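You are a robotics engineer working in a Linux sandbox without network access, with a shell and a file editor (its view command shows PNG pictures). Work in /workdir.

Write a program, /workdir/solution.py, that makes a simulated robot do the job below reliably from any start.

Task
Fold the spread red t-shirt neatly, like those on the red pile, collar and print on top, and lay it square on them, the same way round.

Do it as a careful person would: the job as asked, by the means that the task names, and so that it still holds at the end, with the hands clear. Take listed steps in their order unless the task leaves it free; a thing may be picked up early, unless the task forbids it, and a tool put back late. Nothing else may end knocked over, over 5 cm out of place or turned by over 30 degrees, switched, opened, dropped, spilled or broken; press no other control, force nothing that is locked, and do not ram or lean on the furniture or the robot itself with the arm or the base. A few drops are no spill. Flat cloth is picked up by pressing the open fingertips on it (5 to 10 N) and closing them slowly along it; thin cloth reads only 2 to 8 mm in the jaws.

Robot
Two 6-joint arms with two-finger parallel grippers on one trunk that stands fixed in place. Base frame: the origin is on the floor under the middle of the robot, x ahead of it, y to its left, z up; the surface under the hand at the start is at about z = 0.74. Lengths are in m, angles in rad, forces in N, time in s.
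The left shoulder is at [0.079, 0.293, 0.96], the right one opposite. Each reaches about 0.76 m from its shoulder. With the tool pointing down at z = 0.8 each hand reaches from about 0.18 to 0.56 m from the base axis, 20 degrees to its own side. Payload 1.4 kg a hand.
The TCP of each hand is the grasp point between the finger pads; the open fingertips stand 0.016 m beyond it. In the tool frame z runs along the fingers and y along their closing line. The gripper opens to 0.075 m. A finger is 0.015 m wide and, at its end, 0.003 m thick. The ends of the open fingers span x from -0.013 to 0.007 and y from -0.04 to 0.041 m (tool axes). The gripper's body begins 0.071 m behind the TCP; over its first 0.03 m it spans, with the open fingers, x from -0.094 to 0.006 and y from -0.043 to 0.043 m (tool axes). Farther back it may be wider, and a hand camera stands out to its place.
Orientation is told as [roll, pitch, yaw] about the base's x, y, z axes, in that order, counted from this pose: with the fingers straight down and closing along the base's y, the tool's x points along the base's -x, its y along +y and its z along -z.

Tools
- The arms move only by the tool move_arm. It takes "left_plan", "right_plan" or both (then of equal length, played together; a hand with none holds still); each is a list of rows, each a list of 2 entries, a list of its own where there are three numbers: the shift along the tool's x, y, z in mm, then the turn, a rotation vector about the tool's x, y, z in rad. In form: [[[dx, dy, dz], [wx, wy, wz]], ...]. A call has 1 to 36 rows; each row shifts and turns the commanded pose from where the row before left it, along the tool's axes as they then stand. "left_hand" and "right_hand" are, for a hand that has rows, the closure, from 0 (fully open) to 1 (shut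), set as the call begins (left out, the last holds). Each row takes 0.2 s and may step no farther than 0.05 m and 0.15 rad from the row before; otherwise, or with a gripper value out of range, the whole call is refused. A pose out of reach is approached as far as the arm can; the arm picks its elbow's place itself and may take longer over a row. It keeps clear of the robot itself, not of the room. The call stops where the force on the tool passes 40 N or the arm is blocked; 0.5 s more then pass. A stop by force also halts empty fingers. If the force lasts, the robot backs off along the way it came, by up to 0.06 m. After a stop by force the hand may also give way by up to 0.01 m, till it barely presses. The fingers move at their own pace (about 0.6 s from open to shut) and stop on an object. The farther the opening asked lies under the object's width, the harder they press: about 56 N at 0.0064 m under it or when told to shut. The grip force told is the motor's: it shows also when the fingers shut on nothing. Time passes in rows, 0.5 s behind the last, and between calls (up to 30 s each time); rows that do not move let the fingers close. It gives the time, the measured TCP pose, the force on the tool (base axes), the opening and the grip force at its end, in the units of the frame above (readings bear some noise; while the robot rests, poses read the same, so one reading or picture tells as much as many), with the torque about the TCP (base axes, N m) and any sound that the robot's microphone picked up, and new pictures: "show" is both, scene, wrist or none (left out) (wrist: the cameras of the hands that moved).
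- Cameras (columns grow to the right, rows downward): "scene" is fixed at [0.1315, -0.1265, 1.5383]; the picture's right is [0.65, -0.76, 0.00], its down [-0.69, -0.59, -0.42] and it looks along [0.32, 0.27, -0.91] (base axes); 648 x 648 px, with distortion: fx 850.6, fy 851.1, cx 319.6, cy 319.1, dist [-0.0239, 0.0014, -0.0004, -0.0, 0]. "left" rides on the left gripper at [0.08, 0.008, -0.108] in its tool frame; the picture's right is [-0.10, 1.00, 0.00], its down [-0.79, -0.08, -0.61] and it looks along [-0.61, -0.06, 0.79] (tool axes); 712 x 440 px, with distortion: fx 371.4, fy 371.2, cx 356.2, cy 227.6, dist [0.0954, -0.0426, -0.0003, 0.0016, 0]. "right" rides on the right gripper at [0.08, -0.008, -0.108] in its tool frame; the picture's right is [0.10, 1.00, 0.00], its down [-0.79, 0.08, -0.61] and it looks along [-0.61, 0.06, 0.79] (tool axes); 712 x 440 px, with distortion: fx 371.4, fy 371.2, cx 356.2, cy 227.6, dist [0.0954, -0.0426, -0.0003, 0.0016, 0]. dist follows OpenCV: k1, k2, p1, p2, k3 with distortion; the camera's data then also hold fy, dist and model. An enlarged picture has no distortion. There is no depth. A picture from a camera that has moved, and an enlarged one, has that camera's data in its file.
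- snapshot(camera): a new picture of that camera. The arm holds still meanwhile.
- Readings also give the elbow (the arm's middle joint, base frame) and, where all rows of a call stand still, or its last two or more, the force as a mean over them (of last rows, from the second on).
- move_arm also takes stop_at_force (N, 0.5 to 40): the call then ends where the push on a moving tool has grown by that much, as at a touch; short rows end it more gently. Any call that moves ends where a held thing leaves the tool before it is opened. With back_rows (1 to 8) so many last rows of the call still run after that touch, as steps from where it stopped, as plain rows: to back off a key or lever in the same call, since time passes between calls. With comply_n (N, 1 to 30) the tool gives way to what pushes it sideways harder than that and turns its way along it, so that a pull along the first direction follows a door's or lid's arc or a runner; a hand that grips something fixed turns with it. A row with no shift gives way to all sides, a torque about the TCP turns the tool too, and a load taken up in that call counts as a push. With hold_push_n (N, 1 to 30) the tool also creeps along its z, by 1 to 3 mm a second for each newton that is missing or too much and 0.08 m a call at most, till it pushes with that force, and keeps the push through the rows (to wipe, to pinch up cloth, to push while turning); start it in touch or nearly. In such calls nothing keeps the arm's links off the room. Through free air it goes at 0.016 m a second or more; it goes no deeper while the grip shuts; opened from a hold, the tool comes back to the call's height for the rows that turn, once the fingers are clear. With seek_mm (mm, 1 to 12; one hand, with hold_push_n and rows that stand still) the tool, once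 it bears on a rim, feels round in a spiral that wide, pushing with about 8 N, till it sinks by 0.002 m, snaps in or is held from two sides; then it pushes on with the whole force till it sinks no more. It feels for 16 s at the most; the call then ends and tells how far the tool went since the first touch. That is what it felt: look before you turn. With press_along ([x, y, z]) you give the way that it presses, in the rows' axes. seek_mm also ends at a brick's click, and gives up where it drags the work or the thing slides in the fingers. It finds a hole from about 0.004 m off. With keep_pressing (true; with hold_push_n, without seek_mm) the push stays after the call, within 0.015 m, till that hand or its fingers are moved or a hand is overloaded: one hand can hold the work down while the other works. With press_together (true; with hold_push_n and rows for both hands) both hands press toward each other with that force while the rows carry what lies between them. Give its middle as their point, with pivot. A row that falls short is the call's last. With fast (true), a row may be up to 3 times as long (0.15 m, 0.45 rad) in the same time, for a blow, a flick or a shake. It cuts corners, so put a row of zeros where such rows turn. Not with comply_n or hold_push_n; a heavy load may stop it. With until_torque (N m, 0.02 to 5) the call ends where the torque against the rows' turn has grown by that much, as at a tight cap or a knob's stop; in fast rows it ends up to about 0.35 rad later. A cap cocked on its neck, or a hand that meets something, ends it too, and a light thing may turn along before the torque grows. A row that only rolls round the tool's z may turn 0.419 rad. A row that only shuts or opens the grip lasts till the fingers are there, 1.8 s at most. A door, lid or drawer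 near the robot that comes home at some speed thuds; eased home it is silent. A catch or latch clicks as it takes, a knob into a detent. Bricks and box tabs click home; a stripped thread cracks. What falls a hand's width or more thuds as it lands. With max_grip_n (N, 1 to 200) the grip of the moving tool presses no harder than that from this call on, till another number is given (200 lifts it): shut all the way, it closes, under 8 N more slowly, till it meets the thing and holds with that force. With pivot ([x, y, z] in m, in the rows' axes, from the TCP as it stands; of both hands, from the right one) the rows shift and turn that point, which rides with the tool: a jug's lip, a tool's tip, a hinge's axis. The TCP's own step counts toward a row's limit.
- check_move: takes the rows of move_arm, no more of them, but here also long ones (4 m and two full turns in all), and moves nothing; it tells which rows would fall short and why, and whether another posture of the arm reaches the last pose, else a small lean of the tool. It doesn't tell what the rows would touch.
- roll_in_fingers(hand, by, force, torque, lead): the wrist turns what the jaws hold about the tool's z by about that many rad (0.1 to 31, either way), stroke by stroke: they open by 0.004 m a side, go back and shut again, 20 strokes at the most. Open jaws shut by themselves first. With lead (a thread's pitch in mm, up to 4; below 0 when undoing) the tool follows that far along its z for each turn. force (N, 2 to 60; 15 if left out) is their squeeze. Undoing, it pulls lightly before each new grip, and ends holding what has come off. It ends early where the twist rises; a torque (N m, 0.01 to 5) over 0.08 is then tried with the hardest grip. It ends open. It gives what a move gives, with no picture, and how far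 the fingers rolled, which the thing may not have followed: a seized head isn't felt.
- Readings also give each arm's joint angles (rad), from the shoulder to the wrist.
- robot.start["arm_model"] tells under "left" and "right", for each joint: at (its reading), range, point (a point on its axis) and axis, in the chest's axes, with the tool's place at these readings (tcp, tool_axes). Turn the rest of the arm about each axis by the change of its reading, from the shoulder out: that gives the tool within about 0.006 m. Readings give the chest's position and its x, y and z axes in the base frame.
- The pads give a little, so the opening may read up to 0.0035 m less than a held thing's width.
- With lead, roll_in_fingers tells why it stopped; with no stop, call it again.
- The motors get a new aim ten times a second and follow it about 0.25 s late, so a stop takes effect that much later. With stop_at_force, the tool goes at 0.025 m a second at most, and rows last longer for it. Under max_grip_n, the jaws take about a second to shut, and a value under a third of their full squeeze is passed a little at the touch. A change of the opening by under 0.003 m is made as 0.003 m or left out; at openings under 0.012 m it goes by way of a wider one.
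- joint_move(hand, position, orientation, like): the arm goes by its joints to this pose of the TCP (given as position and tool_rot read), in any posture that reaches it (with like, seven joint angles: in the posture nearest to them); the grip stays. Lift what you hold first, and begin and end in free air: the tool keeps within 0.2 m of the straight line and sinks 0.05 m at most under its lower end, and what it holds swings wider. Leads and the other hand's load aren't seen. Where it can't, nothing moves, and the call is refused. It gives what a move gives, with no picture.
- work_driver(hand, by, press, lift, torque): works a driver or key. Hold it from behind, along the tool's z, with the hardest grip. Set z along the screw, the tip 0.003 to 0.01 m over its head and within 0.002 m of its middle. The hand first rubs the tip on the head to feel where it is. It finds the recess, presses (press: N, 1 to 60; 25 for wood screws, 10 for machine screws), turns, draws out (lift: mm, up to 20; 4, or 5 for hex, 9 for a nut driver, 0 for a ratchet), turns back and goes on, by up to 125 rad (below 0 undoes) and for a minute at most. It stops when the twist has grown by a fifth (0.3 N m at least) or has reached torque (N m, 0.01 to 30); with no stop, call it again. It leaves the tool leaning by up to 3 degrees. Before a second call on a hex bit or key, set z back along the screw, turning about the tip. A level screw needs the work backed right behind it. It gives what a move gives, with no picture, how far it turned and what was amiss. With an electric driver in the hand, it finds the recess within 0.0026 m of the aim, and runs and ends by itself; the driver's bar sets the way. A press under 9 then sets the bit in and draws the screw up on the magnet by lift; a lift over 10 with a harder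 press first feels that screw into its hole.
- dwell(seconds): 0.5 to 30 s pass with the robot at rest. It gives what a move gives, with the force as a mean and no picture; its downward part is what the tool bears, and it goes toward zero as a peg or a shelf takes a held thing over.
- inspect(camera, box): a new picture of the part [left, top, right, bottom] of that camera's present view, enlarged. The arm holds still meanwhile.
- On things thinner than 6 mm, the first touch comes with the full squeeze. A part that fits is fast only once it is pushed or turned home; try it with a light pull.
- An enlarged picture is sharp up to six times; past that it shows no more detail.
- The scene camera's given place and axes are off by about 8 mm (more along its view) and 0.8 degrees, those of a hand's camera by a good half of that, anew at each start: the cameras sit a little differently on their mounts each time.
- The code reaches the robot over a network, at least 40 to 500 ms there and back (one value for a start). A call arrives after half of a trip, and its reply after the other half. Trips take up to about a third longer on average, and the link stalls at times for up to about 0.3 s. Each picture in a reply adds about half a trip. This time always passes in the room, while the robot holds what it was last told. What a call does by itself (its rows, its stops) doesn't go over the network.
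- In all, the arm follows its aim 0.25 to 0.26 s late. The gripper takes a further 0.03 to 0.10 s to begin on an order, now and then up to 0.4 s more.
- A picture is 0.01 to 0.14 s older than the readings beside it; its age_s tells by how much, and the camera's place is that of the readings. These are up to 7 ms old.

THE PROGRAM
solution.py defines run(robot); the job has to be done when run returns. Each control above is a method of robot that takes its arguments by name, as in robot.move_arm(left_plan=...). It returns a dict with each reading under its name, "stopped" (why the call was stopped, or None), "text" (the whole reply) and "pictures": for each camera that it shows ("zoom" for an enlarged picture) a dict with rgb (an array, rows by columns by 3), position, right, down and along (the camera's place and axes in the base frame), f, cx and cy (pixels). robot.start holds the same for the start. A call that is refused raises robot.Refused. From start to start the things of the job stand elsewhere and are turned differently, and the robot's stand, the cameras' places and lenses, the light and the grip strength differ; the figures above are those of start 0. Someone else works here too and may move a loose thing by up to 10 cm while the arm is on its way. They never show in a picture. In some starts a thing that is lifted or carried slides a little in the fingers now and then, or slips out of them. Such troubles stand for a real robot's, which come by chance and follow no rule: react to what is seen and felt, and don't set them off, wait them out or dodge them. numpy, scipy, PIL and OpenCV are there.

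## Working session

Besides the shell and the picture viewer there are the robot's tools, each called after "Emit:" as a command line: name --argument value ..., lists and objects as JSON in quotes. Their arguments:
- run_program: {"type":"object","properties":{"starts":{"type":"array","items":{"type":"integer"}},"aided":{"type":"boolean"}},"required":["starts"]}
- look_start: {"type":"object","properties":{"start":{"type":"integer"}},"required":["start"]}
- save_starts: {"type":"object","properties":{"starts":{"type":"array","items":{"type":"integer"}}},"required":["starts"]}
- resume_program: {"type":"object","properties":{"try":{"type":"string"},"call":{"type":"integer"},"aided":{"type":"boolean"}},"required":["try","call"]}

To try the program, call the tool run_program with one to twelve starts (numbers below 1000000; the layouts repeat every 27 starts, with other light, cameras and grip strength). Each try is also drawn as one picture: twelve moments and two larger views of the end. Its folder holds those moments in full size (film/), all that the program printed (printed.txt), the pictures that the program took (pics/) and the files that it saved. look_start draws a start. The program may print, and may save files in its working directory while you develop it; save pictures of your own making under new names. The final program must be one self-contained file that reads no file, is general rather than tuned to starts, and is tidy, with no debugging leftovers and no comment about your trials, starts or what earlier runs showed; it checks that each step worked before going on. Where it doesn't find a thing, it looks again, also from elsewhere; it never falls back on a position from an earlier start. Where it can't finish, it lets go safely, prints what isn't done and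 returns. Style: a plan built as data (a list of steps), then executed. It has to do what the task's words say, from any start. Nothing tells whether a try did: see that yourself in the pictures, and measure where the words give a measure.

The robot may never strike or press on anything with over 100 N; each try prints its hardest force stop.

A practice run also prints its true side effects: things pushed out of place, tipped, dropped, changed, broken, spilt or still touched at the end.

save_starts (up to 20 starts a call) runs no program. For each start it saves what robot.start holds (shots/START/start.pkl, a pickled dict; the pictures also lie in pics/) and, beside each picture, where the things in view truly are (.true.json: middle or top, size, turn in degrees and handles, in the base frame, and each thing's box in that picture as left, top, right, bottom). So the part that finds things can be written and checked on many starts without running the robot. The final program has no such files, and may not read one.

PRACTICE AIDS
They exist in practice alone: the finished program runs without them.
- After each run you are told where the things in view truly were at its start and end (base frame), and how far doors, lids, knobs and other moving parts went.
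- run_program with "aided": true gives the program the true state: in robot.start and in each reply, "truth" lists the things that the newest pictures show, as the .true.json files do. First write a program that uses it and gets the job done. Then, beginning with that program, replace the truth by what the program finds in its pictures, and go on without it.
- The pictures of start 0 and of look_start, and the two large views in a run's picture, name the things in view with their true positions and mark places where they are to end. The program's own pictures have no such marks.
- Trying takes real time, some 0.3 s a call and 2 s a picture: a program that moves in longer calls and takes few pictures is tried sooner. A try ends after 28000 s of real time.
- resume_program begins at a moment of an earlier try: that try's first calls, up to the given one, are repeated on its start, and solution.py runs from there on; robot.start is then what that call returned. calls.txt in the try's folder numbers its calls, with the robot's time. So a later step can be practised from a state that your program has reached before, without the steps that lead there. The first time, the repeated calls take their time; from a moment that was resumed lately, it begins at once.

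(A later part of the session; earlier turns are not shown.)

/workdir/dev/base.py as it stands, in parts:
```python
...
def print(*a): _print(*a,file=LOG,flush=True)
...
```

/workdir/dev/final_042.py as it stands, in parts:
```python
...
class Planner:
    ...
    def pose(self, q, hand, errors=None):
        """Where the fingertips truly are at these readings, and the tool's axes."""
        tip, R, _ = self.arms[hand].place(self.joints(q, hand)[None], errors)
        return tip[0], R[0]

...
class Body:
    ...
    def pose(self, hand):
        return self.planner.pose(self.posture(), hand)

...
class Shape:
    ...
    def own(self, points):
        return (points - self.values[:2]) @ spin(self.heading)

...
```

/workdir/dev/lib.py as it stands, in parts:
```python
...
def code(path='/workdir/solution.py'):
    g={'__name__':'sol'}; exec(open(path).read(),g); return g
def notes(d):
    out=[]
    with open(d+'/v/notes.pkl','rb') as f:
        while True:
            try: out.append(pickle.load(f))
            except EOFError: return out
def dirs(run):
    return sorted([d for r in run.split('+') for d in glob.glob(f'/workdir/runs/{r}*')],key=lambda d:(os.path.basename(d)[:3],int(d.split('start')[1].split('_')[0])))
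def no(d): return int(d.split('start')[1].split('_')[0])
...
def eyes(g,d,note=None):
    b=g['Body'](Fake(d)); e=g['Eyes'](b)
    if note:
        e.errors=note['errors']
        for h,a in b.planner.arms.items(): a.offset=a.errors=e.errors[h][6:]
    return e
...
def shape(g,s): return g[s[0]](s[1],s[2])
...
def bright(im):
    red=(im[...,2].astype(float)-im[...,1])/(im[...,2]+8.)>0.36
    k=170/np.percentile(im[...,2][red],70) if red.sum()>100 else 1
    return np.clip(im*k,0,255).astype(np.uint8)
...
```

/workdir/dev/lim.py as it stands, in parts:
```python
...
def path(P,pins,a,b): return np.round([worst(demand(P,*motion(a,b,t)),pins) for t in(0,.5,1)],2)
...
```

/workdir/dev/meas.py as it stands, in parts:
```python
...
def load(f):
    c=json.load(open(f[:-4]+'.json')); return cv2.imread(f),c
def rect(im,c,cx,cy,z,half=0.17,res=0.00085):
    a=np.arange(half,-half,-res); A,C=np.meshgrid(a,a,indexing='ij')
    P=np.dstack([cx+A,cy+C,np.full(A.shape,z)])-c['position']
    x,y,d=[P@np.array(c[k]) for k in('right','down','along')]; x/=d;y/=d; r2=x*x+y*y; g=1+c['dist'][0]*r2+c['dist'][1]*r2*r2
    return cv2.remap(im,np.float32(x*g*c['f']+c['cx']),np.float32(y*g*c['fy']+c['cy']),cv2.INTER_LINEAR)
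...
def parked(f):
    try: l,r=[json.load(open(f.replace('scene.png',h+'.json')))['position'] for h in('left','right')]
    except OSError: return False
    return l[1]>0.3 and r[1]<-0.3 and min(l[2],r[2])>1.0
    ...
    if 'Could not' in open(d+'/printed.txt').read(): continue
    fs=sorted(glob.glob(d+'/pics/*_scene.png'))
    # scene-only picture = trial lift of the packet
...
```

Emit:
run_program --starts '[1254,1255,1256,1257,1258,1259,1260,1261,1262,1263,1264,1277]'

```text
start 1254: the program ran to its end; ended at 300 s after 117 calls; force stops 0; side effects: none; picture: runs/043_start1254/film.png
truly, at the start (base frame, m): small red t-shirt middle [0.49, -0.033, 0.742], its own corners (two of the hem, then the upper outer ends) [[0.274, -0.266, 0.742], [0.198, 0.09, 0.743], [0.556, 0.262, 0.743], [0.672, -0.275, 0.743]], the middle of its top edge [0.709, 0.014, 0.742], 100% lying open; folded red t-shirt middle [0.332, -0.511, 0.771], turned -89.0 degrees; folded red t-shirt middle [0.329, -0.508, 0.75], turned -91.0 degrees
truly, at the end (base frame, m): small red t-shirt middle [0.346, -0.51, 0.797], its own corners (two of the hem, then the upper outer ends) [[0.466, -0.49, 0.786], [0.457, -0.563, 0.787], [0.361, -0.514, 0.796], [0.359, -0.551, 0.807]], the middle of its top edge [0.463, -0.513, 0.785], 26% lying open; folded red t-shirt middle [0.352, -0.51, 0.75], turned -92.0 degrees

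start 1255: the program ran to its end; ended at 319 s after 116 calls; force stops 0; side effects: none; picture: runs/043_start1255/film.png
truly, at the start (base frame, m): small red t-shirt middle [0.432, 0.043, 0.742], its own corners (two of the hem, then the upper outer ends) [[0.173, -0.141, 0.742], [0.171, 0.224, 0.743], [0.558, 0.318, 0.743], [0.56, -0.231, 0.743]], the middle of its top edge [0.656, 0.044, 0.742], 100% lying open; folded red t-shirt middle [0.332, -0.461, 0.771], turned -89.0 degrees; folded red t-shirt middle [0.329, -0.458, 0.75], turned -91.0 degrees
truly, at the end (base frame, m): small red t-shirt middle [0.324, -0.46, 0.795], its own corners (two of the hem, then the upper outer ends) [[0.442, -0.439, 0.79], [0.446, -0.535, 0.788], [0.386, -0.44, 0.803], [0.358, -0.49, 0.8]], the middle of its top edge [0.442, -0.456, 0.793], 26% lying open; folded red t-shirt middle [0.332, -0.465, 0.75], turned -92.0 degrees

start 1256: the program ran to its end; ended at 337 s after 125 calls; force stops 0; side effects: none; picture: runs/043_start1256/film.png
truly, at the start (base frame, m): small red t-shirt middle [0.469, 0.01, 0.742], its own corners (two of the hem, then the upper outer ends) [[0.198, -0.154, 0.742], [0.222, 0.209, 0.743], [0.614, 0.276, 0.743], [0.577, -0.272, 0.743]], the middle of its top edge [0.692, -0.005, 0.742], 100% lying open; folded red t-shirt middle [0.332, -0.461, 0.771], turned -89.0 degrees; folded red t-shirt middle [0.329, -0.458, 0.75], turned -91.0 degrees
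truly, at the end (base frame, m): small red t-shirt middle [0.339, -0.453, 0.793], its own corners (two of the hem, then the upper outer ends) [[0.459, -0.385, 0.792], [0.46, -0.514, 0.788], [0.363, -0.411, 0.791], [0.363, -0.506, 0.796]], the middle of its top edge [0.458, -0.469, 0.786], 28% lying open; folded red t-shirt middle [0.343, -0.455, 0.75], turned -92.0 degrees

start 1257: the program ran to its end; ended at 310 s after 111 calls; force stops 0; side effects: none; picture: runs/043_start1257/film.png
truly, at the start (base frame, m): small red t-shirt middle [0.493, 0.04, 0.742], its own corners (two of the hem, then the upper outer ends) [[0.231, -0.139, 0.742], [0.236, 0.226, 0.743], [0.624, 0.312, 0.743], [0.616, -0.237, 0.743]], the middle of its top edge [0.717, 0.036, 0.742], 100% lying open; folded red t-shirt middle [0.332, -0.461, 0.771], turned -89.0 degrees; folded red t-shirt middle [0.329, -0.458, 0.75], turned -91.0 degrees
truly, at the end (base frame, m): small red t-shirt middle [0.332, -0.465, 0.795], its own corners (two of the hem, then the upper outer ends) [[0.461, -0.419, 0.788], [0.448, -0.508, 0.786], [0.368, -0.45, 0.792], [0.338, -0.52, 0.803]], the middle of its top edge [0.449, -0.495, 0.791], 26% lying open; folded red t-shirt middle [0.34, -0.457, 0.771], turned -90.0 degrees; folded red t-shirt middle [0.337, -0.459, 0.75], turned -92.0 degrees

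start 1258: the program ran to its end; ended at 341 s after 117 calls; force stops 0; side effects: none; picture: runs/043_start1258/film.png
truly, at the start (base frame, m): small red t-shirt middle [0.449, 0.035, 0.742], its own corners (two of the hem, then the upper outer ends) [[0.199, -0.161, 0.742], [0.18, 0.203, 0.743], [0.561, 0.316, 0.743], [0.59, -0.232, 0.743]], the middle of its top edge [0.673, 0.047, 0.742], 100% lying open; folded red t-shirt middle [0.332, -0.461, 0.771], turned -89.0 degrees; folded red t-shirt middle [0.329, -0.458, 0.75], turned -91.0 degrees
truly, at the end (base frame, m): small red t-shirt middle [0.339, -0.463, 0.794], its own corners (two of the hem, then the upper outer ends) [[0.468, -0.426, 0.789], [0.455, -0.543, 0.791], [0.353, -0.421, 0.796], [0.37, -0.492, 0.797]], the middle of its top edge [0.456, -0.483, 0.787], 27% lying open; folded red t-shirt middle [0.346, -0.459, 0.771], turned -92.0 degrees; folded red t-shirt middle [0.347, -0.461, 0.75], turned -92.0 degrees

start 1259: the program ran to its end; ended at 298 s after 117 calls; force stops 0; side effects: none; picture: runs/043_start1259/film.png
truly, at the start (base frame, m): small red t-shirt middle [0.492, 0.136, 0.742], its own corners (two of the hem, then the upper outer ends) [[0.241, -0.058, 0.742], [0.224, 0.306, 0.743], [0.606, 0.416, 0.743], [0.632, -0.132, 0.743]], the middle of its top edge [0.716, 0.147, 0.742], 100% lying open; folded red t-shirt middle [0.332, -0.361, 0.771], turned -89.0 degrees; folded red t-shirt middle [0.329, -0.358, 0.75], turned -91.0 degrees
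truly, at the end (base frame, m): small red t-shirt middle [0.34, -0.359, 0.795], its own corners (two of the hem, then the upper outer ends) [[0.463, -0.306, 0.786], [0.458, -0.416, 0.789], [0.354, -0.318, 0.793], [0.371, -0.396, 0.807]], the middle of its top edge [0.46, -0.363, 0.788], 26% lying open; folded red t-shirt middle [0.345, -0.356, 0.771], turned -90.0 degrees; folded red t-shirt middle [0.341, -0.358, 0.75], turned -92.0 degrees

start 1260: the program ran to its end; ended at 332 s after 129 calls; force stops 0; side effects: none; picture: runs/043_start1260/film.png
truly, at the start (base frame, m): small red t-shirt middle [0.497, 0.03, 0.742], its own corners (two of the hem, then the upper outer ends) [[0.27, -0.191, 0.742], [0.211, 0.169, 0.743], [0.578, 0.321, 0.743], [0.666, -0.22, 0.743]], the middle of its top edge [0.718, 0.066, 0.742], 100% lying open; folded red t-shirt middle [0.332, -0.461, 0.771], turned -89.0 degrees; folded red t-shirt middle [0.329, -0.458, 0.75], turned -91.0 degrees
truly, at the end (base frame, m): small red t-shirt middle [0.339, -0.454, 0.794], its own corners (two of the hem, then the upper outer ends) [[0.446, -0.424, 0.792], [0.47, -0.516, 0.788], [0.394, -0.428, 0.796], [0.357, -0.481, 0.803]], the middle of its top edge [0.46, -0.451, 0.789], 27% lying open; folded red t-shirt middle [0.346, -0.458, 0.75], turned -92.0 degrees

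start 1261: the program ran to its end; ended at 291 s after 116 calls; force stops 0; side effects: none; picture: runs/043_start1261/film.png
truly, at the start (base frame, m): small red t-shirt middle [0.462, 0.013, 0.742], its own corners (two of the hem, then the upper outer ends) [[0.178, -0.128, 0.742], [0.233, 0.233, 0.743], [0.629, 0.266, 0.743], [0.546, -0.277, 0.743]], the middle of its top edge [0.683, -0.02, 0.742], 100% lying open; folded red t-shirt middle [0.332, -0.461, 0.771], turned -89.0 degrees; folded red t-shirt middle [0.329, -0.458, 0.75], turned -91.0 degrees
truly, at the end (base frame, m): small red t-shirt middle [0.338, -0.46, 0.794], its own corners (two of the hem, then the upper outer ends) [[0.454, -0.398, 0.79], [0.464, -0.517, 0.795], [0.352, -0.407, 0.79], [0.383, -0.496, 0.796]], the middle of its top edge [0.457, -0.469, 0.788], 27% lying open; folded red t-shirt middle [0.339, -0.46, 0.771], turned -90.0 degrees; folded red t-shirt middle [0.336, -0.462, 0.75], turned -91.0 degrees

start 1262: the program ran to its end; ended at 328 s after 116 calls; force stops 0; side effects: none; picture: runs/043_start1262/film.png
truly, at the start (base frame, m): small red t-shirt middle [0.491, 0.088, 0.742], its own corners (two of the hem, then the upper outer ends) [[0.25, -0.118, 0.742], [0.215, 0.245, 0.743], [0.592, 0.373, 0.743], [0.643, -0.173, 0.743]], the middle of its top edge [0.714, 0.109, 0.742], 100% lying open; folded red t-shirt middle [0.383, -0.411, 0.771], turned -89.0 degrees; folded red t-shirt middle [0.38, -0.407, 0.75], turned -91.0 degrees
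truly, at the end (base frame, m): small red t-shirt middle [0.388, -0.408, 0.795], its own corners (two of the hem, then the upper outer ends) [[0.512, -0.36, 0.788], [0.496, -0.493, 0.787], [0.436, -0.372, 0.795], [0.419, -0.445, 0.813]], the middle of its top edge [0.501, -0.413, 0.788], 27% lying open; folded red t-shirt middle [0.392, -0.407, 0.771], turned -90.0 degrees; folded red t-shirt middle [0.388, -0.409, 0.75], turned -92.0 degrees

start 1263: the program ran to its end; ended at 288 s after 115 calls; force stops 0; side effects: none; picture: runs/043_start1263/film.png
truly, at the start (base frame, m): small red t-shirt middle [0.464, -0.013, 0.742], its own corners (two of the hem, then the upper outer ends) [[0.21, -0.203, 0.742], [0.199, 0.162, 0.743], [0.583, 0.265, 0.743], [0.599, -0.284, 0.743]], the middle of its top edge [0.688, -0.006, 0.742], 100% lying open; folded red t-shirt middle [0.332, -0.461, 0.771], turned -89.0 degrees; folded red t-shirt middle [0.329, -0.458, 0.75], turned -91.0 degrees
truly, at the end (base frame, m): small red t-shirt middle [0.34, -0.462, 0.795], its own corners (two of the hem, then the upper outer ends) [[0.472, -0.404, 0.788], [0.457, -0.531, 0.786], [0.367, -0.404, 0.791], [0.346, -0.528, 0.808]], the middle of its top edge [0.457, -0.486, 0.787], 26% lying open; folded red t-shirt middle [0.355, -0.458, 0.771], turned -91.0 degrees; folded red t-shirt middle [0.351, -0.46, 0.75], turned -92.0 degrees

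start 1264: the program ran to its end; ended at 293 s after 118 calls; force stops 0; side effects: none; picture: runs/043_start1264/film.png
truly, at the start (base frame, m): small red t-shirt middle [0.46, -0.077, 0.742], its own corners (two of the hem, then the upper outer ends) [[0.165, -0.196, 0.742], [0.248, 0.159, 0.743], [0.646, 0.161, 0.743], [0.521, -0.373, 0.743]], the middle of its top edge [0.678, -0.128, 0.742], 100% lying open; folded red t-shirt middle [0.332, -0.561, 0.771], turned -89.0 degrees; folded red t-shirt middle [0.329, -0.558, 0.75], turned -91.0 degrees
truly, at the end (base frame, m): small red t-shirt middle [0.338, -0.552, 0.793], its own corners (two of the hem, then the upper outer ends) [[0.457, -0.493, 0.791], [0.474, -0.606, 0.787], [0.345, -0.508, 0.793], [0.36, -0.6, 0.797]], the middle of its top edge [0.453, -0.54, 0.79], 27% lying open; folded red t-shirt middle [0.341, -0.559, 0.75], turned -92.0 degrees

start 1277: the program ran to its end; ended at 275 s after 117 calls; force stops 0; side effects: none; picture: runs/043_start1277/film.png
truly, at the start (base frame, m): small red t-shirt middle [0.51, 0.151, 0.742], its own corners (two of the hem, then the upper outer ends) [[0.228, 0.006, 0.742], [0.278, 0.367, 0.743], [0.673, 0.405, 0.743], [0.598, -0.139, 0.743]], the middle of its top edge [0.732, 0.12, 0.742], 100% lying open; folded red t-shirt middle [0.382, -0.361, 0.771], turned -89.0 degrees; folded red t-shirt middle [0.379, -0.358, 0.75], turned -91.0 degrees
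truly, at the end (base frame, m): small red t-shirt middle [0.375, -0.349, 0.795], its own corners (two of the hem, then the upper outer ends) [[0.495, -0.305, 0.787], [0.497, -0.414, 0.788], [0.414, -0.327, 0.791], [0.419, -0.373, 0.805]], the middle of its top edge [0.495, -0.347, 0.787], 27% lying open; folded red t-shirt middle [0.388, -0.362, 0.771], turned -90.0 degrees; folded red t-shirt middle [0.384, -0.36, 0.75], turned -92.0 degrees
```

```bash
cd /workdir; cat runs/043_*/printed.txt; python3 dev/meas.py 043
```

```text
1254 105_scene.png 122_scene.png [240. 203.] [249. 202.]
1255 104_scene.png 122_scene.png [241. 209.] [254. 221.]
1256 104_scene.png 130_scene.png [242. 209.] [256. 227.]
1257 099_scene.png 116_scene.png [242. 210.] [223. 255.]
1258 106_scene.png 123_scene.png [238. 209.] [226. 248.]
1259 104_scene.png 121_scene.png [241. 201.] [258. 201.]
1260 118_scene.png 135_scene.png [240. 206.] [255. 217.]
1261 104_scene.png 121_scene.png [238. 208.] [213. 255.]
1262 106_scene.png 123_scene.png [240. 210.] [226. 254.]
1263 102_scene.png 119_scene.png [239. 204.] [205. 254.]
1264 104_scene.png 122_scene.png [242. 210.] [259. 222.]
1277 104_scene.png 122_scene.png [245. 201.] [264. 208.]
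```

View /workdir/dev/m.png

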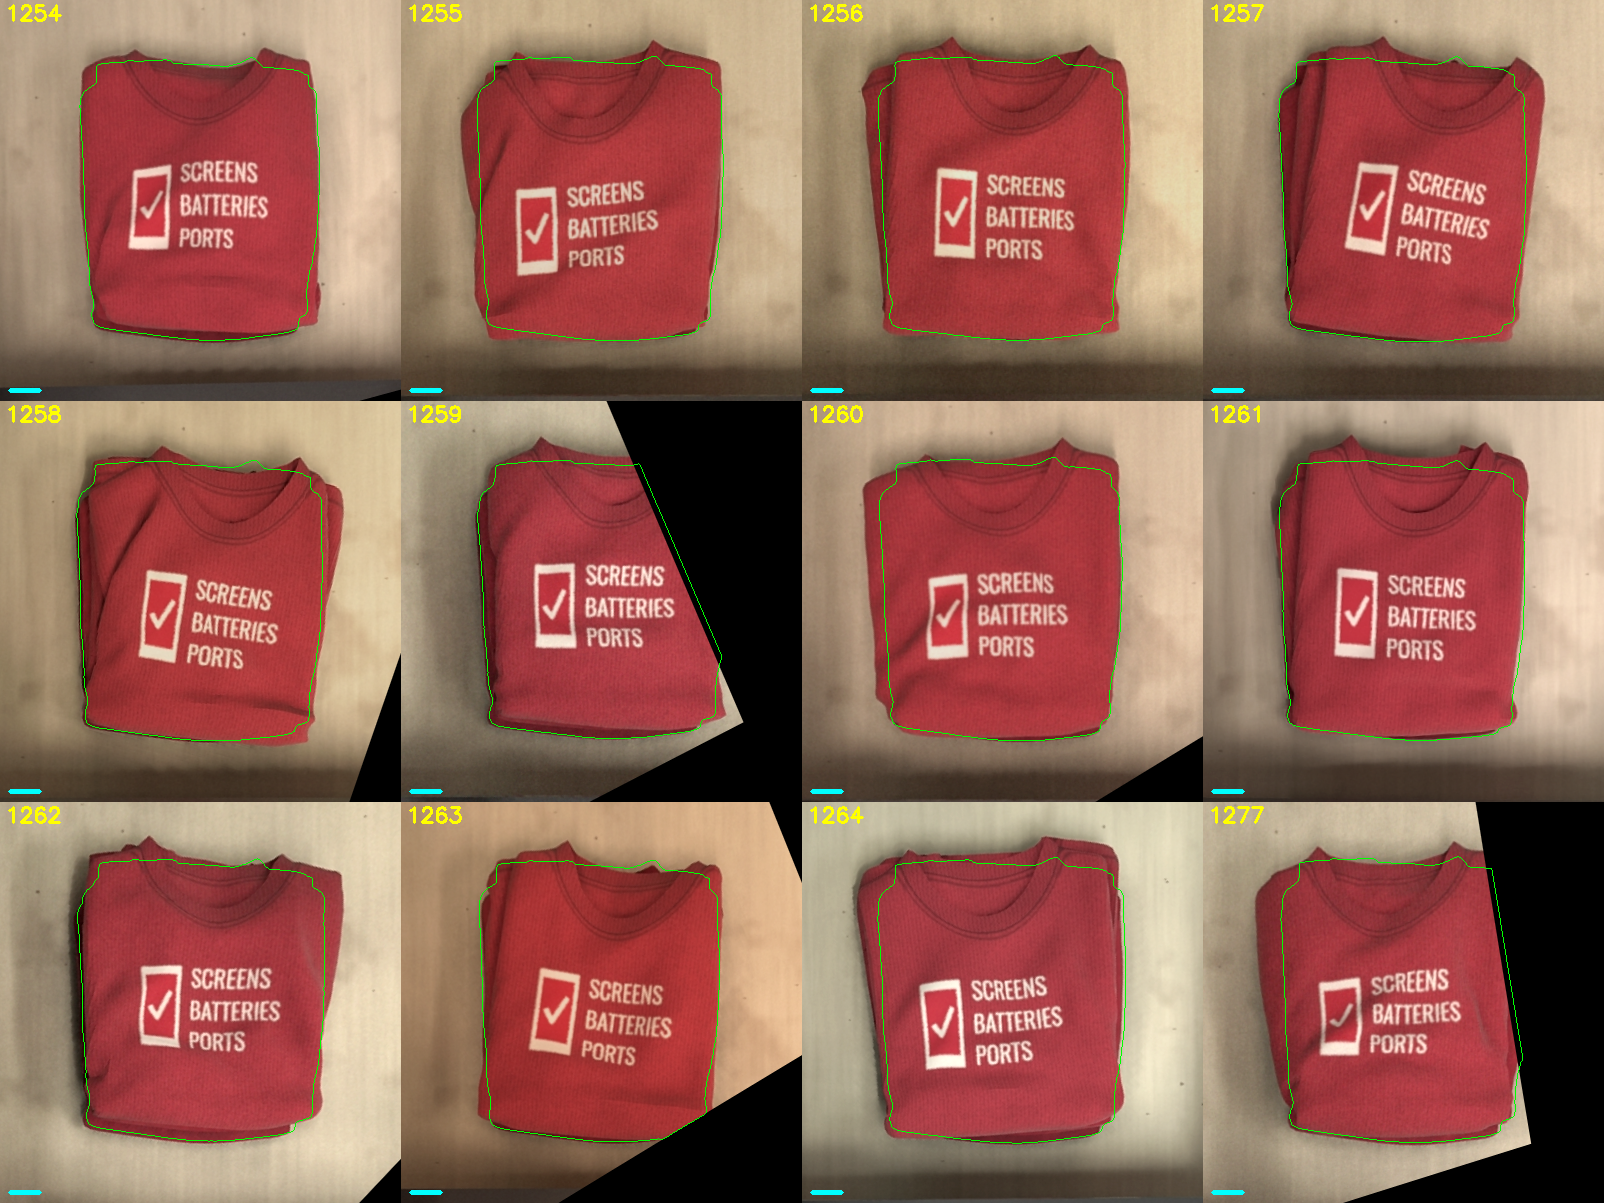

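```bash
cd /workdir; cat > dev/pre.py <<'E'
import sys,glob,json,os,re,cv2,numpy as np
sys.path.insert(0,'/workdir/dev')
from lib import dirs,no,bright
exec(open('/workdir/dev/meas.py').read().split('ims=[]')[0].split('bright\n')[1])
ims=[]
for d in dirs(sys.argv[1]):
    if len(sys.argv)>3 and str(no(d)) not in sys.argv[3]: continue
    fs=sorted(glob.glob(d+'/pics/*_scene.png'))
    solo=[i for i,f in enumerate(fs) if not os.path.exists(f.replace('scene','left')) and not os.path.exists(f.replace('scene','right'))]
    i=solo[-1]; before=[f for f in fs[:i] if parked(f)][-1]
    if sys.argv[2]=='table':
        im,c=load(before); a=bright(rect(im,c,0.33,0.14,0.752))
        cv2.putText(a,f'{no(d)}',(5,20),0,0.7,(0,255,255),2); ims.append(a)
    if sys.argv[2]=='grip':
        for f in (fs[i-2].replace('scene','left'),fs[i-2].replace('scene','right'),fs[i-1].replace('scene','left'),fs[i-1].replace('scene','right')):
            a=cv2.resize(bright(cv2.imread(f)[20:340,150:570]),(400,305)); cv2.putText(a,f'{no(d)} {os.path.basename(f)[:5]}',(5,20),0,0.7,(0,255,255),2); ims.append(a)
while len(ims)%4: ims.append(ims[0]*0)
cv2.imwrite(f'/workdir/dev/{sys.argv[2]}.png',np.vstack([np.hstack(ims[i:i+4]) for i in range(0,len(ims),4)]))
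E
python3 dev/pre.py 043 table; python3 dev/pre.py 043 grip 1257,1258,1263,1254
```

```text
(no output)
```

View /workdir/dev/table.png

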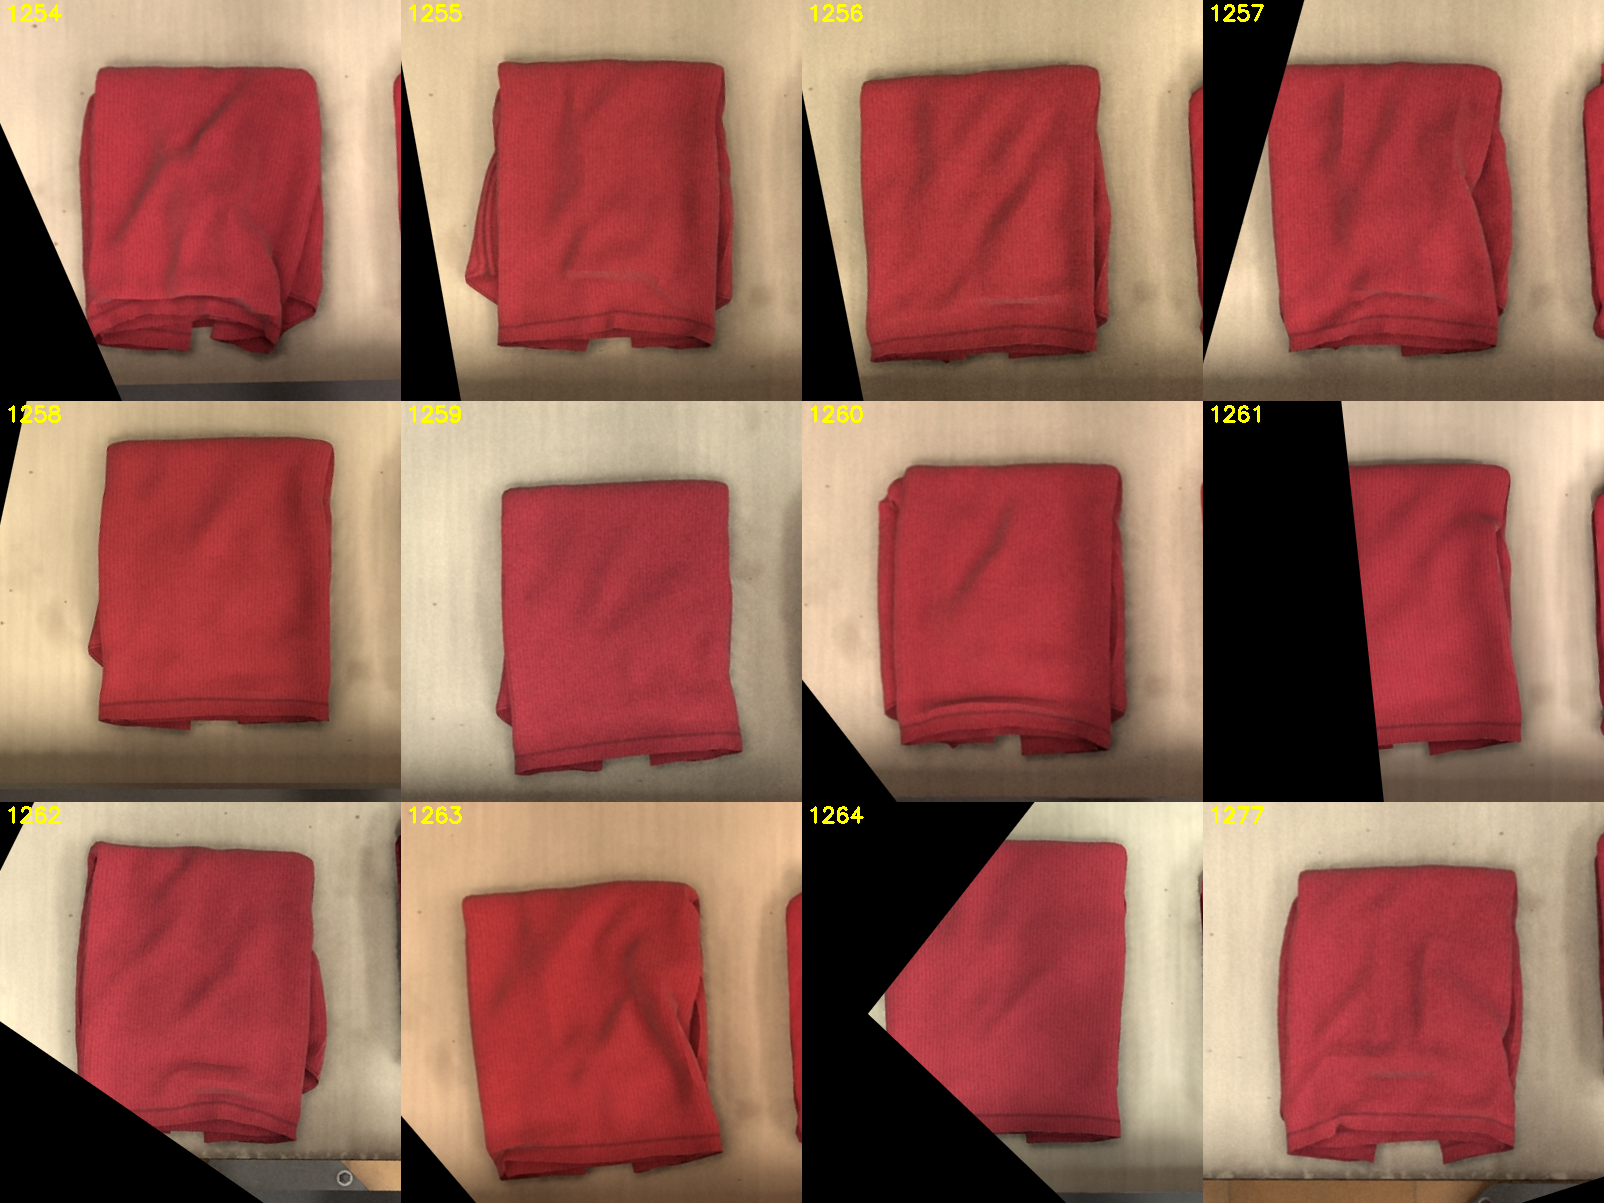

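View /workdir/dev/grip.png

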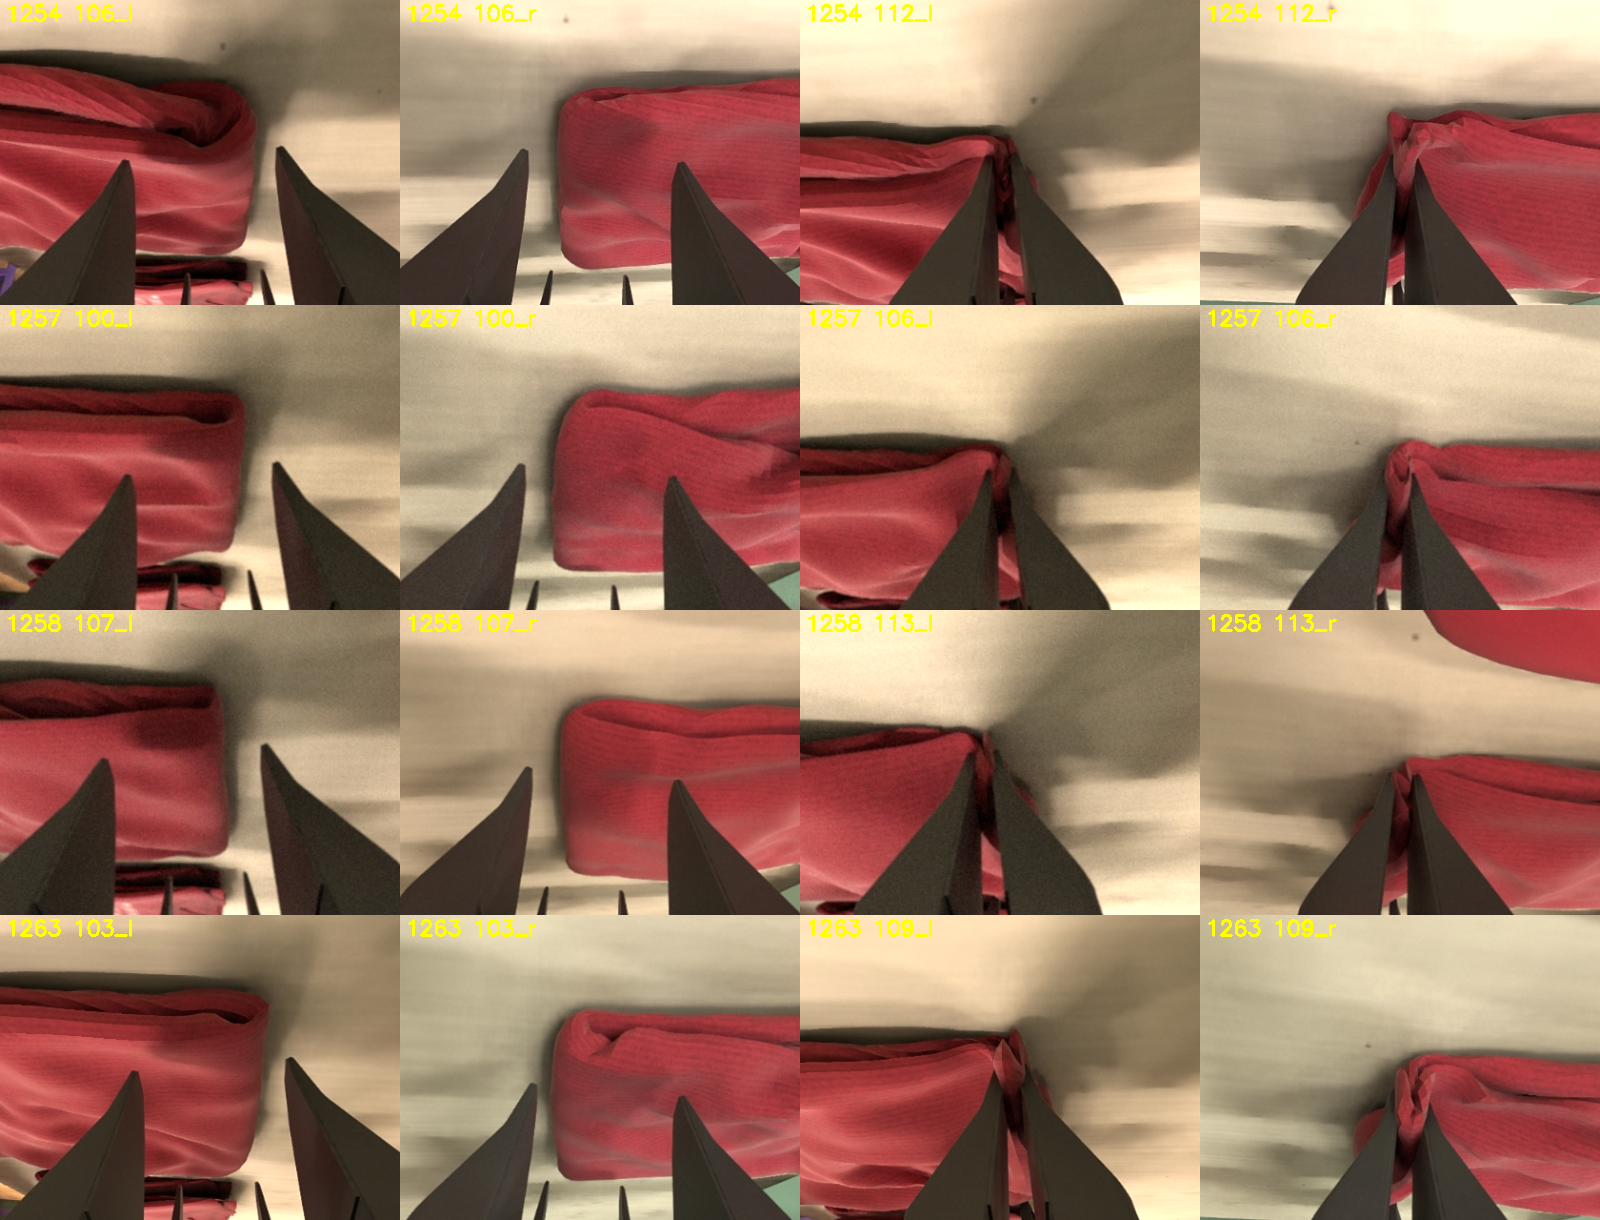

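```bash
cd /workdir/dev; cat > tn.py <<'E'
import sys,re,numpy as np,pickle
from lib import *
g=code('/workdir/dev/final_042.py'); np.set_printoptions(precision=0,suppress=True,linewidth=220)
rows=[]
for d in dirs(sys.argv[1]):
    calls=[]
    with open(d+'/v/calls.pkl','rb') as f:
        while True:
            try: calls.append(pickle.load(f))
            except EOFError: break
    N=notes(d); e=eyes(g,d,N[-1]); PL=e.planner
    def tips(n):
        o=calls[n-1][1]; q=np.concatenate([np.array(o[h+'_joint angles'])[g['Arm'].JOINTS] for h in g['HANDS']]); return np.array([PL.pose(q,h)[0] for h in g['HANDS']])
    cur='';got={}
    for nt in N:
        if nt['what'].startswith('==='): cur=nt['what']; continue
        if 'lay the' in cur: got[nt['what']]=nt
    s=str(no(d))
    for k in('look','pinched','raised','hanging','beyond','nearly','draped','laid'):
        if k not in got: continue
        nt=got[k]; t=nt['truth']['small red t-shirt']; T=tips(nt['n']); nk=np.array(t['neck']); hm=np.mean(t['own_corners'][:2],axis=0)
        if k=='look':
            sh=shape(g,nt['shapes'][0]); s+=f" table neck {-sh.own(nk[:2])[1]*1000:.0f} hem {-sh.own(hm[:2])[1]*1000:.0f}"; continue
        if k=='laid':
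            p=shape(g,nt['shapes'][1]); s+=f" | laid neck {p.own(nk[:2])[1]*1000:.0f} hem {p.own(hm[:2])[1]*1000:.0f}"; continue
        m=T.mean(axis=0); dl=T[0]-T[1]; u=dl[:2]/np.linalg.norm(dl[:2]); o=calls[nt['n']-1][1]
        s+=f" | {k[:4]} n{(nk-m)[:2]@u*1000:.0f} h{(hm-m)[:2]@u*1000:.0f} dx{dl[0]*1000:.0f} dz{dl[2]*1000:.0f}"
        if k=='raised': s+=f" g{o['left_finger_gap']*1000:.1f},{o['right_finger_gap']*1000:.1f}"
    print(s)
E
python3 tn.py 040+041; ls ../runs/041_start1230/v | tail -42 | tr '\n' ' '; grep -A1 -E "hanging|beyond" ../runs/041_start1230/log.txt | cut -c1-200
```

```text
1218 table neck -2 hem -0 | pinc n1 h7 dx-10 dz-0 | rais n5 h10 dx-13 dz14 g6.8,7.2 | hang n9 h8 dx-8 dz-3 | beyo n7 h1 dx4 dz-2 | near n14 h12 dx11 dz-5 | drap n14 h12 dx7 dz2 | laid neck 6 hem 3
1219 table neck 1 hem -2 | pinc n-5 h-8 dx-1 dz1 | rais n-9 h-13 dx2 dz17 g7.0,7.3 | hang n9 h-3 dx-7 dz1 | beyo n0 h-12 dx5 dz-3 | near n16 h3 dx6 dz-3 | drap n20 h8 dx7 dz2 | laid neck 10 hem -0
1220 table neck -16 hem -8 | pinc n-36 h-27 dx4 dz-3 | rais n-38 h-30 dx7 dz15 g7.6,6.2 | hang n-22 h4 dx-4 dz-2 | beyo n-26 h1 dx5 dz-4 | near n-17 h13 dx6 dz-5 | drap n-16 h14 dx5 dz0 | laid neck -19 hem 11
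1221 table neck 13 hem -2 | pinc n16 h4 dx-8 dz-3 | rais n15 h2 dx-7 dz14 g8.2,7.0 | hang n23 h9 dx-1 dz3 | beyo n10 h-8 dx5 dz-1 | near n12 h-1 dx8 dz-6 | drap n9 h-1 dx8 dz2 | laid neck 6 hem -6
1222 table neck -0 hem -3 | pinc n-5 h-7 dx-14 dz-4 | rais n-4 h-6 dx-15 dz13 g6.2,6.5 | hang n4 h6 dx-12 dz1 | beyo n-1 h6 dx8 dz-0 | near n-3 h-1 dx6 dz-4 | drap n-3 h-1 dx6 dz2 | laid neck -6 hem -5
1223 table neck -14 hem -10 | pinc n-3 h4 dx-16 dz-4 | rais n-2 h5 dx-17 dz9 g7.9,7.2 | hang n11 h7 dx-5 dz2 | beyo n-2 h-11 dx6 dz-3 | near n4 h-1 dx13 dz-5 | drap n7 h1 dx11 dz4 | laid neck -2 hem -8
1224 table neck -7 hem 2 | pinc n-16 h-8 dx-1 dz-2 | rais n-15 h-7 dx-2 dz14 g6.8,6.8 | hang n-10 h-3 dx-5 dz-1 | beyo n-22 h-16 dx8 dz-9 | near n-7 h-7 dx6 dz-2 | drap n-7 h-5 dx4 dz3 | laid neck -10 hem -7
1225 table neck -3 hem -2 | pinc n-1 h3 dx-24 dz-6 | rais n-2 h1 dx-23 dz11 g6.3,7.0 | hang n9 h2 dx-14 dz1 | beyo n-2 h-10 dx4 dz-3 | near n-2 h-1 dx7 dz-3 | drap n-1 h1 dx4 dz2 | laid neck -2 hem -0
1226 table neck 7 hem -7 | pinc n9 h-4 dx-19 dz-3 | rais n12 h-1 dx-21 dz14 g7.5,6.6 | hang n25 h-26 dx-11 dz-0 | beyo n19 h-32 dx10 dz-2 | near n38 h-28 dx12 dz-6 | drap n40 h-29 dx10 dz2 | laid neck 33 hem -35
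1227 table neck -2 hem -23 | pinc n1 h-20 dx1 dz-3 | rais n2 h-18 dx2 dz11 g7.5,6.6 | hang n4 h-6 dx-1 dz-1 | beyo n-0 h-13 dx0 dz-0 | near n1 h-23 dx3 dz-6 | drap n5 h-19 dx5 dz3 | laid neck 0 hem -25
1228 table neck -3 hem 4 | pinc n-15 h-9 dx3 dz-5 | rais n-16 h-9 dx2 dz7 g7.3,7.0 | hang n1 h11 dx-3 dz-1 | beyo n-6 h6 dx7 dz-1 | near n-5 h11 dx12 dz-9 | drap n-8 h8 dx7 dz1 | laid neck -14 hem 4
1229 table neck 1 hem -11 | pinc n-12 h-24 dx6 dz6 | rais n-14 h-26 dx9 dz16 g7.0,6.5 | hang n-16 h3 dx-0 dz2 | beyo n-21 h1 dx9 dz-3 | near n-13 h7 dx5 dz-4 | drap n-7 h15 dx7 dz2 | laid neck -13 hem 8
1230 table neck -5 hem 3 | pinc n-19 h-11 dx-3 dz-7 | rais n-17 h-10 dx-6 dz7 g5.6,7.1 | hang n2 h1 dx-9 dz0 | beyo n-3 h-6 dx4 dz-3 | near n0 h2 dx13 dz-6 | drap n-0 h-2 dx7 dz1 | laid neck -5 hem -6
1231 table neck -7 hem -6 | pinc n-11 h-10 dx-3 dz-4 | rais n-11 h-10 dx-2 dz12 g5.9,6.2 | hang n-12 h-1 dx-7 dz-1 | beyo n-17 h-9 dx4 dz-3 | near n-20 h-4 dx12 dz-4 | drap n-18 h0 dx6 dz0 | laid neck -23 hem -6
1232 table neck -2 hem 4 | pinc n-9 h-4 dx-1 dz1 | rais n-8 h-3 dx-2 dz17 g5.1,6.7 | hang n-7 h2 dx-4 dz4 | beyo n-19 h-7 dx7 dz-4 | near n-12 h1 dx12 dz-7 | drap n-7 h4 dx9 dz2 | laid neck -16 hem -4
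1233 table neck -6 hem 6 | pinc n-4 h8 dx-14 dz-3 | rais n-1 h13 dx-17 dz12 g7.0,6.7 | hang n-5 h7 dx-6 dz-0 | beyo n-14 h-3 dx8 dz-4 | near n-15 h2 dx13 dz-5 | drap n-13 h-0 dx10 dz1 | laid neck -21 hem -7
1234 table neck -1 hem 4 | pinc n-14 h-11 dx-0 dz-0 | rais n-11 h-7 dx-2 dz14 g6.5,7.2 | hang n-4 h-3 dx-12 dz-2 | beyo n-11 h-13 dx9 dz-6 | near n1 h4 dx14 dz-4 | drap n1 h2 dx10 dz2 | laid neck -7 hem -6
1235 table neck -17 hem -0 | pinc n-5 h15 dx-11 dz-6 | rais n0 h20 dx-15 dz7 g6.8,6.8 | hang n1 h9 dx6 dz1 | beyo n-17 h-6 dx10 dz-4 | near n-16 h-10 dx7 dz-4 | drap n-14 h-7 dx6 dz0 | laid neck -18 hem -11
1236 table neck 3 hem -0 | pinc n-4 h-6 dx-16 dz-4 | rais n-5 h-7 dx-16 dz14 g6.8,6.5 | hang n12 h1 dx-15 dz1 | beyo n1 h-9 dx6 dz-6 | near n13 h-6 dx9 dz-2 | drap n13 h-7 dx7 dz1 | laid neck 9 hem -12
1237 table neck 6 hem -9 | pinc n10 h-4 dx-12 dz-4 | rais n9 h-5 dx-12 dz13 g7.2,6.7 | hang n8 h9 dx-7 dz3 | beyo n-6 h0 dx6 dz-4 | near n-6 h-4 dx5 dz-4 | drap n-4 h0 dx5 dz0 | laid neck -7 hem -2
1238 table neck -5 hem -3 | pinc n11 h15 dx-21 dz1 | rais n12 h18 dx-23 dz16 g7.8,5.9 | hang n8 h3 dx-9 dz4 | beyo n-6 h-12 dx8 dz-3 | near n8 h-0 dx11 dz-5 | drap n13 h3 dx12 dz3 | laid neck 1 hem -10
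1239 table neck -4 hem 3 | pinc n-1 h6 dx-9 dz-3 | rais n1 h8 dx-11 dz11 g7.1,6.5 | hang n5 h-5 dx-6 dz-5 | beyo n1 h-12 dx6 dz-2 | near n10 h-12 dx12 dz-3 | drap n10 h-9 dx7 dz3 | laid neck 5 hem -15
1240 table neck -6 hem 8 | pinc n-7 h6 dx-7 dz-0 | rais n-4 h8 dx-8 dz17 g8.2,6.6 | hang n-4 h13 dx-8 dz-3 | beyo n-9 h4 dx6 dz-5 | near n-3 h13 dx8 dz-6 | drap n-0 h12 dx7 dz2 | laid neck -9 hem 3
1241 table neck 9 hem -3 | pinc n11 h-1 dx-11 dz-0 | rais n16 h4 dx-15 dz14 g7.2,6.4 | hang n8 h6 dx-6 dz4 | beyo n-6 h-1 dx9 dz-4 | near n-5 h1 dx9 dz-5 | drap n-0 h5 dx11 dz4 | laid neck -6 hem -4
090_left.png 090_right.png 090_scene.png 091.pkl 091_scene.png 092.pkl 092_scene.png 093.pkl 093_scene.png 094.pkl 094_left.png 094_right.png 094_scene.png 099.pkl 099_left.png 099_right.png 099_scene.png 100.pkl 100_left.png 100_right.png 100_scene.png 101.pkl 101_left.png 101_right.png 102.pkl 102_left.png 102_right.png 103.pkl 103_right.png 103_scene.png 109.pkl 109_left.png 109_right.png 109_scene.png 110.pkl 110_left.png 110_right.png 112.pkl 112_left.png 112_right.png calls.pkl notes.pkl   * hanging shirt [0.332 0.139 3.194 0.233 0.201 0.047]
    truth in own frame: own [[-0.078, -0.051], [-0.084, 0.049], [-0.093, -0.043], [-0.105, 0.044]] neck [-0.1   -0.003] top 1.045 corners [[-0.042, 0.074], [-0.117, 0.088], [-0.097, -0.099], [-0.028, 
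--
  * beyond shirt [0.332 0.139 3.194 0.233 0.201 0.047]
    truth in own frame: own [[-0.132, 0.231], [-0.132, 0.332], [-0.143, 0.239], [-0.145, 0.323]] neck [-0.153  0.281] top 1.051 corners [[-0.093, 0.35], [-0.148, 0.365], [-0.161, 0.186], [-0.093, 0.19
```

```bash
cd /workdir/dev; cat > hg.py <<'E'
import sys,re,numpy as np,pickle
from lib import *
ims=[]
for d in dirs(sys.argv[1]):
    if str(no(d)) not in sys.argv[2]: continue
    for k in ('beyond','nearly'):
        nt=[n for n in notes(d) if n['what']==k][-1]
        im=cv2.imread(f"{d}/v/{nt['n']:03d}_scene.png"); im=cv2.resize(im,(400,400)); cv2.putText(im,f'{no(d)} {k}',(5,390),0,0.7,(0,255,255),2); ims.append(im)
cv2.imwrite('m.png',np.vstack([np.hstack(ims[i:i+4]) for i in range(0,len(ims),4)]))
E
python3 hg.py 041 1230,1231,1233,1235,1236,1239
```

```text
(no output)
```

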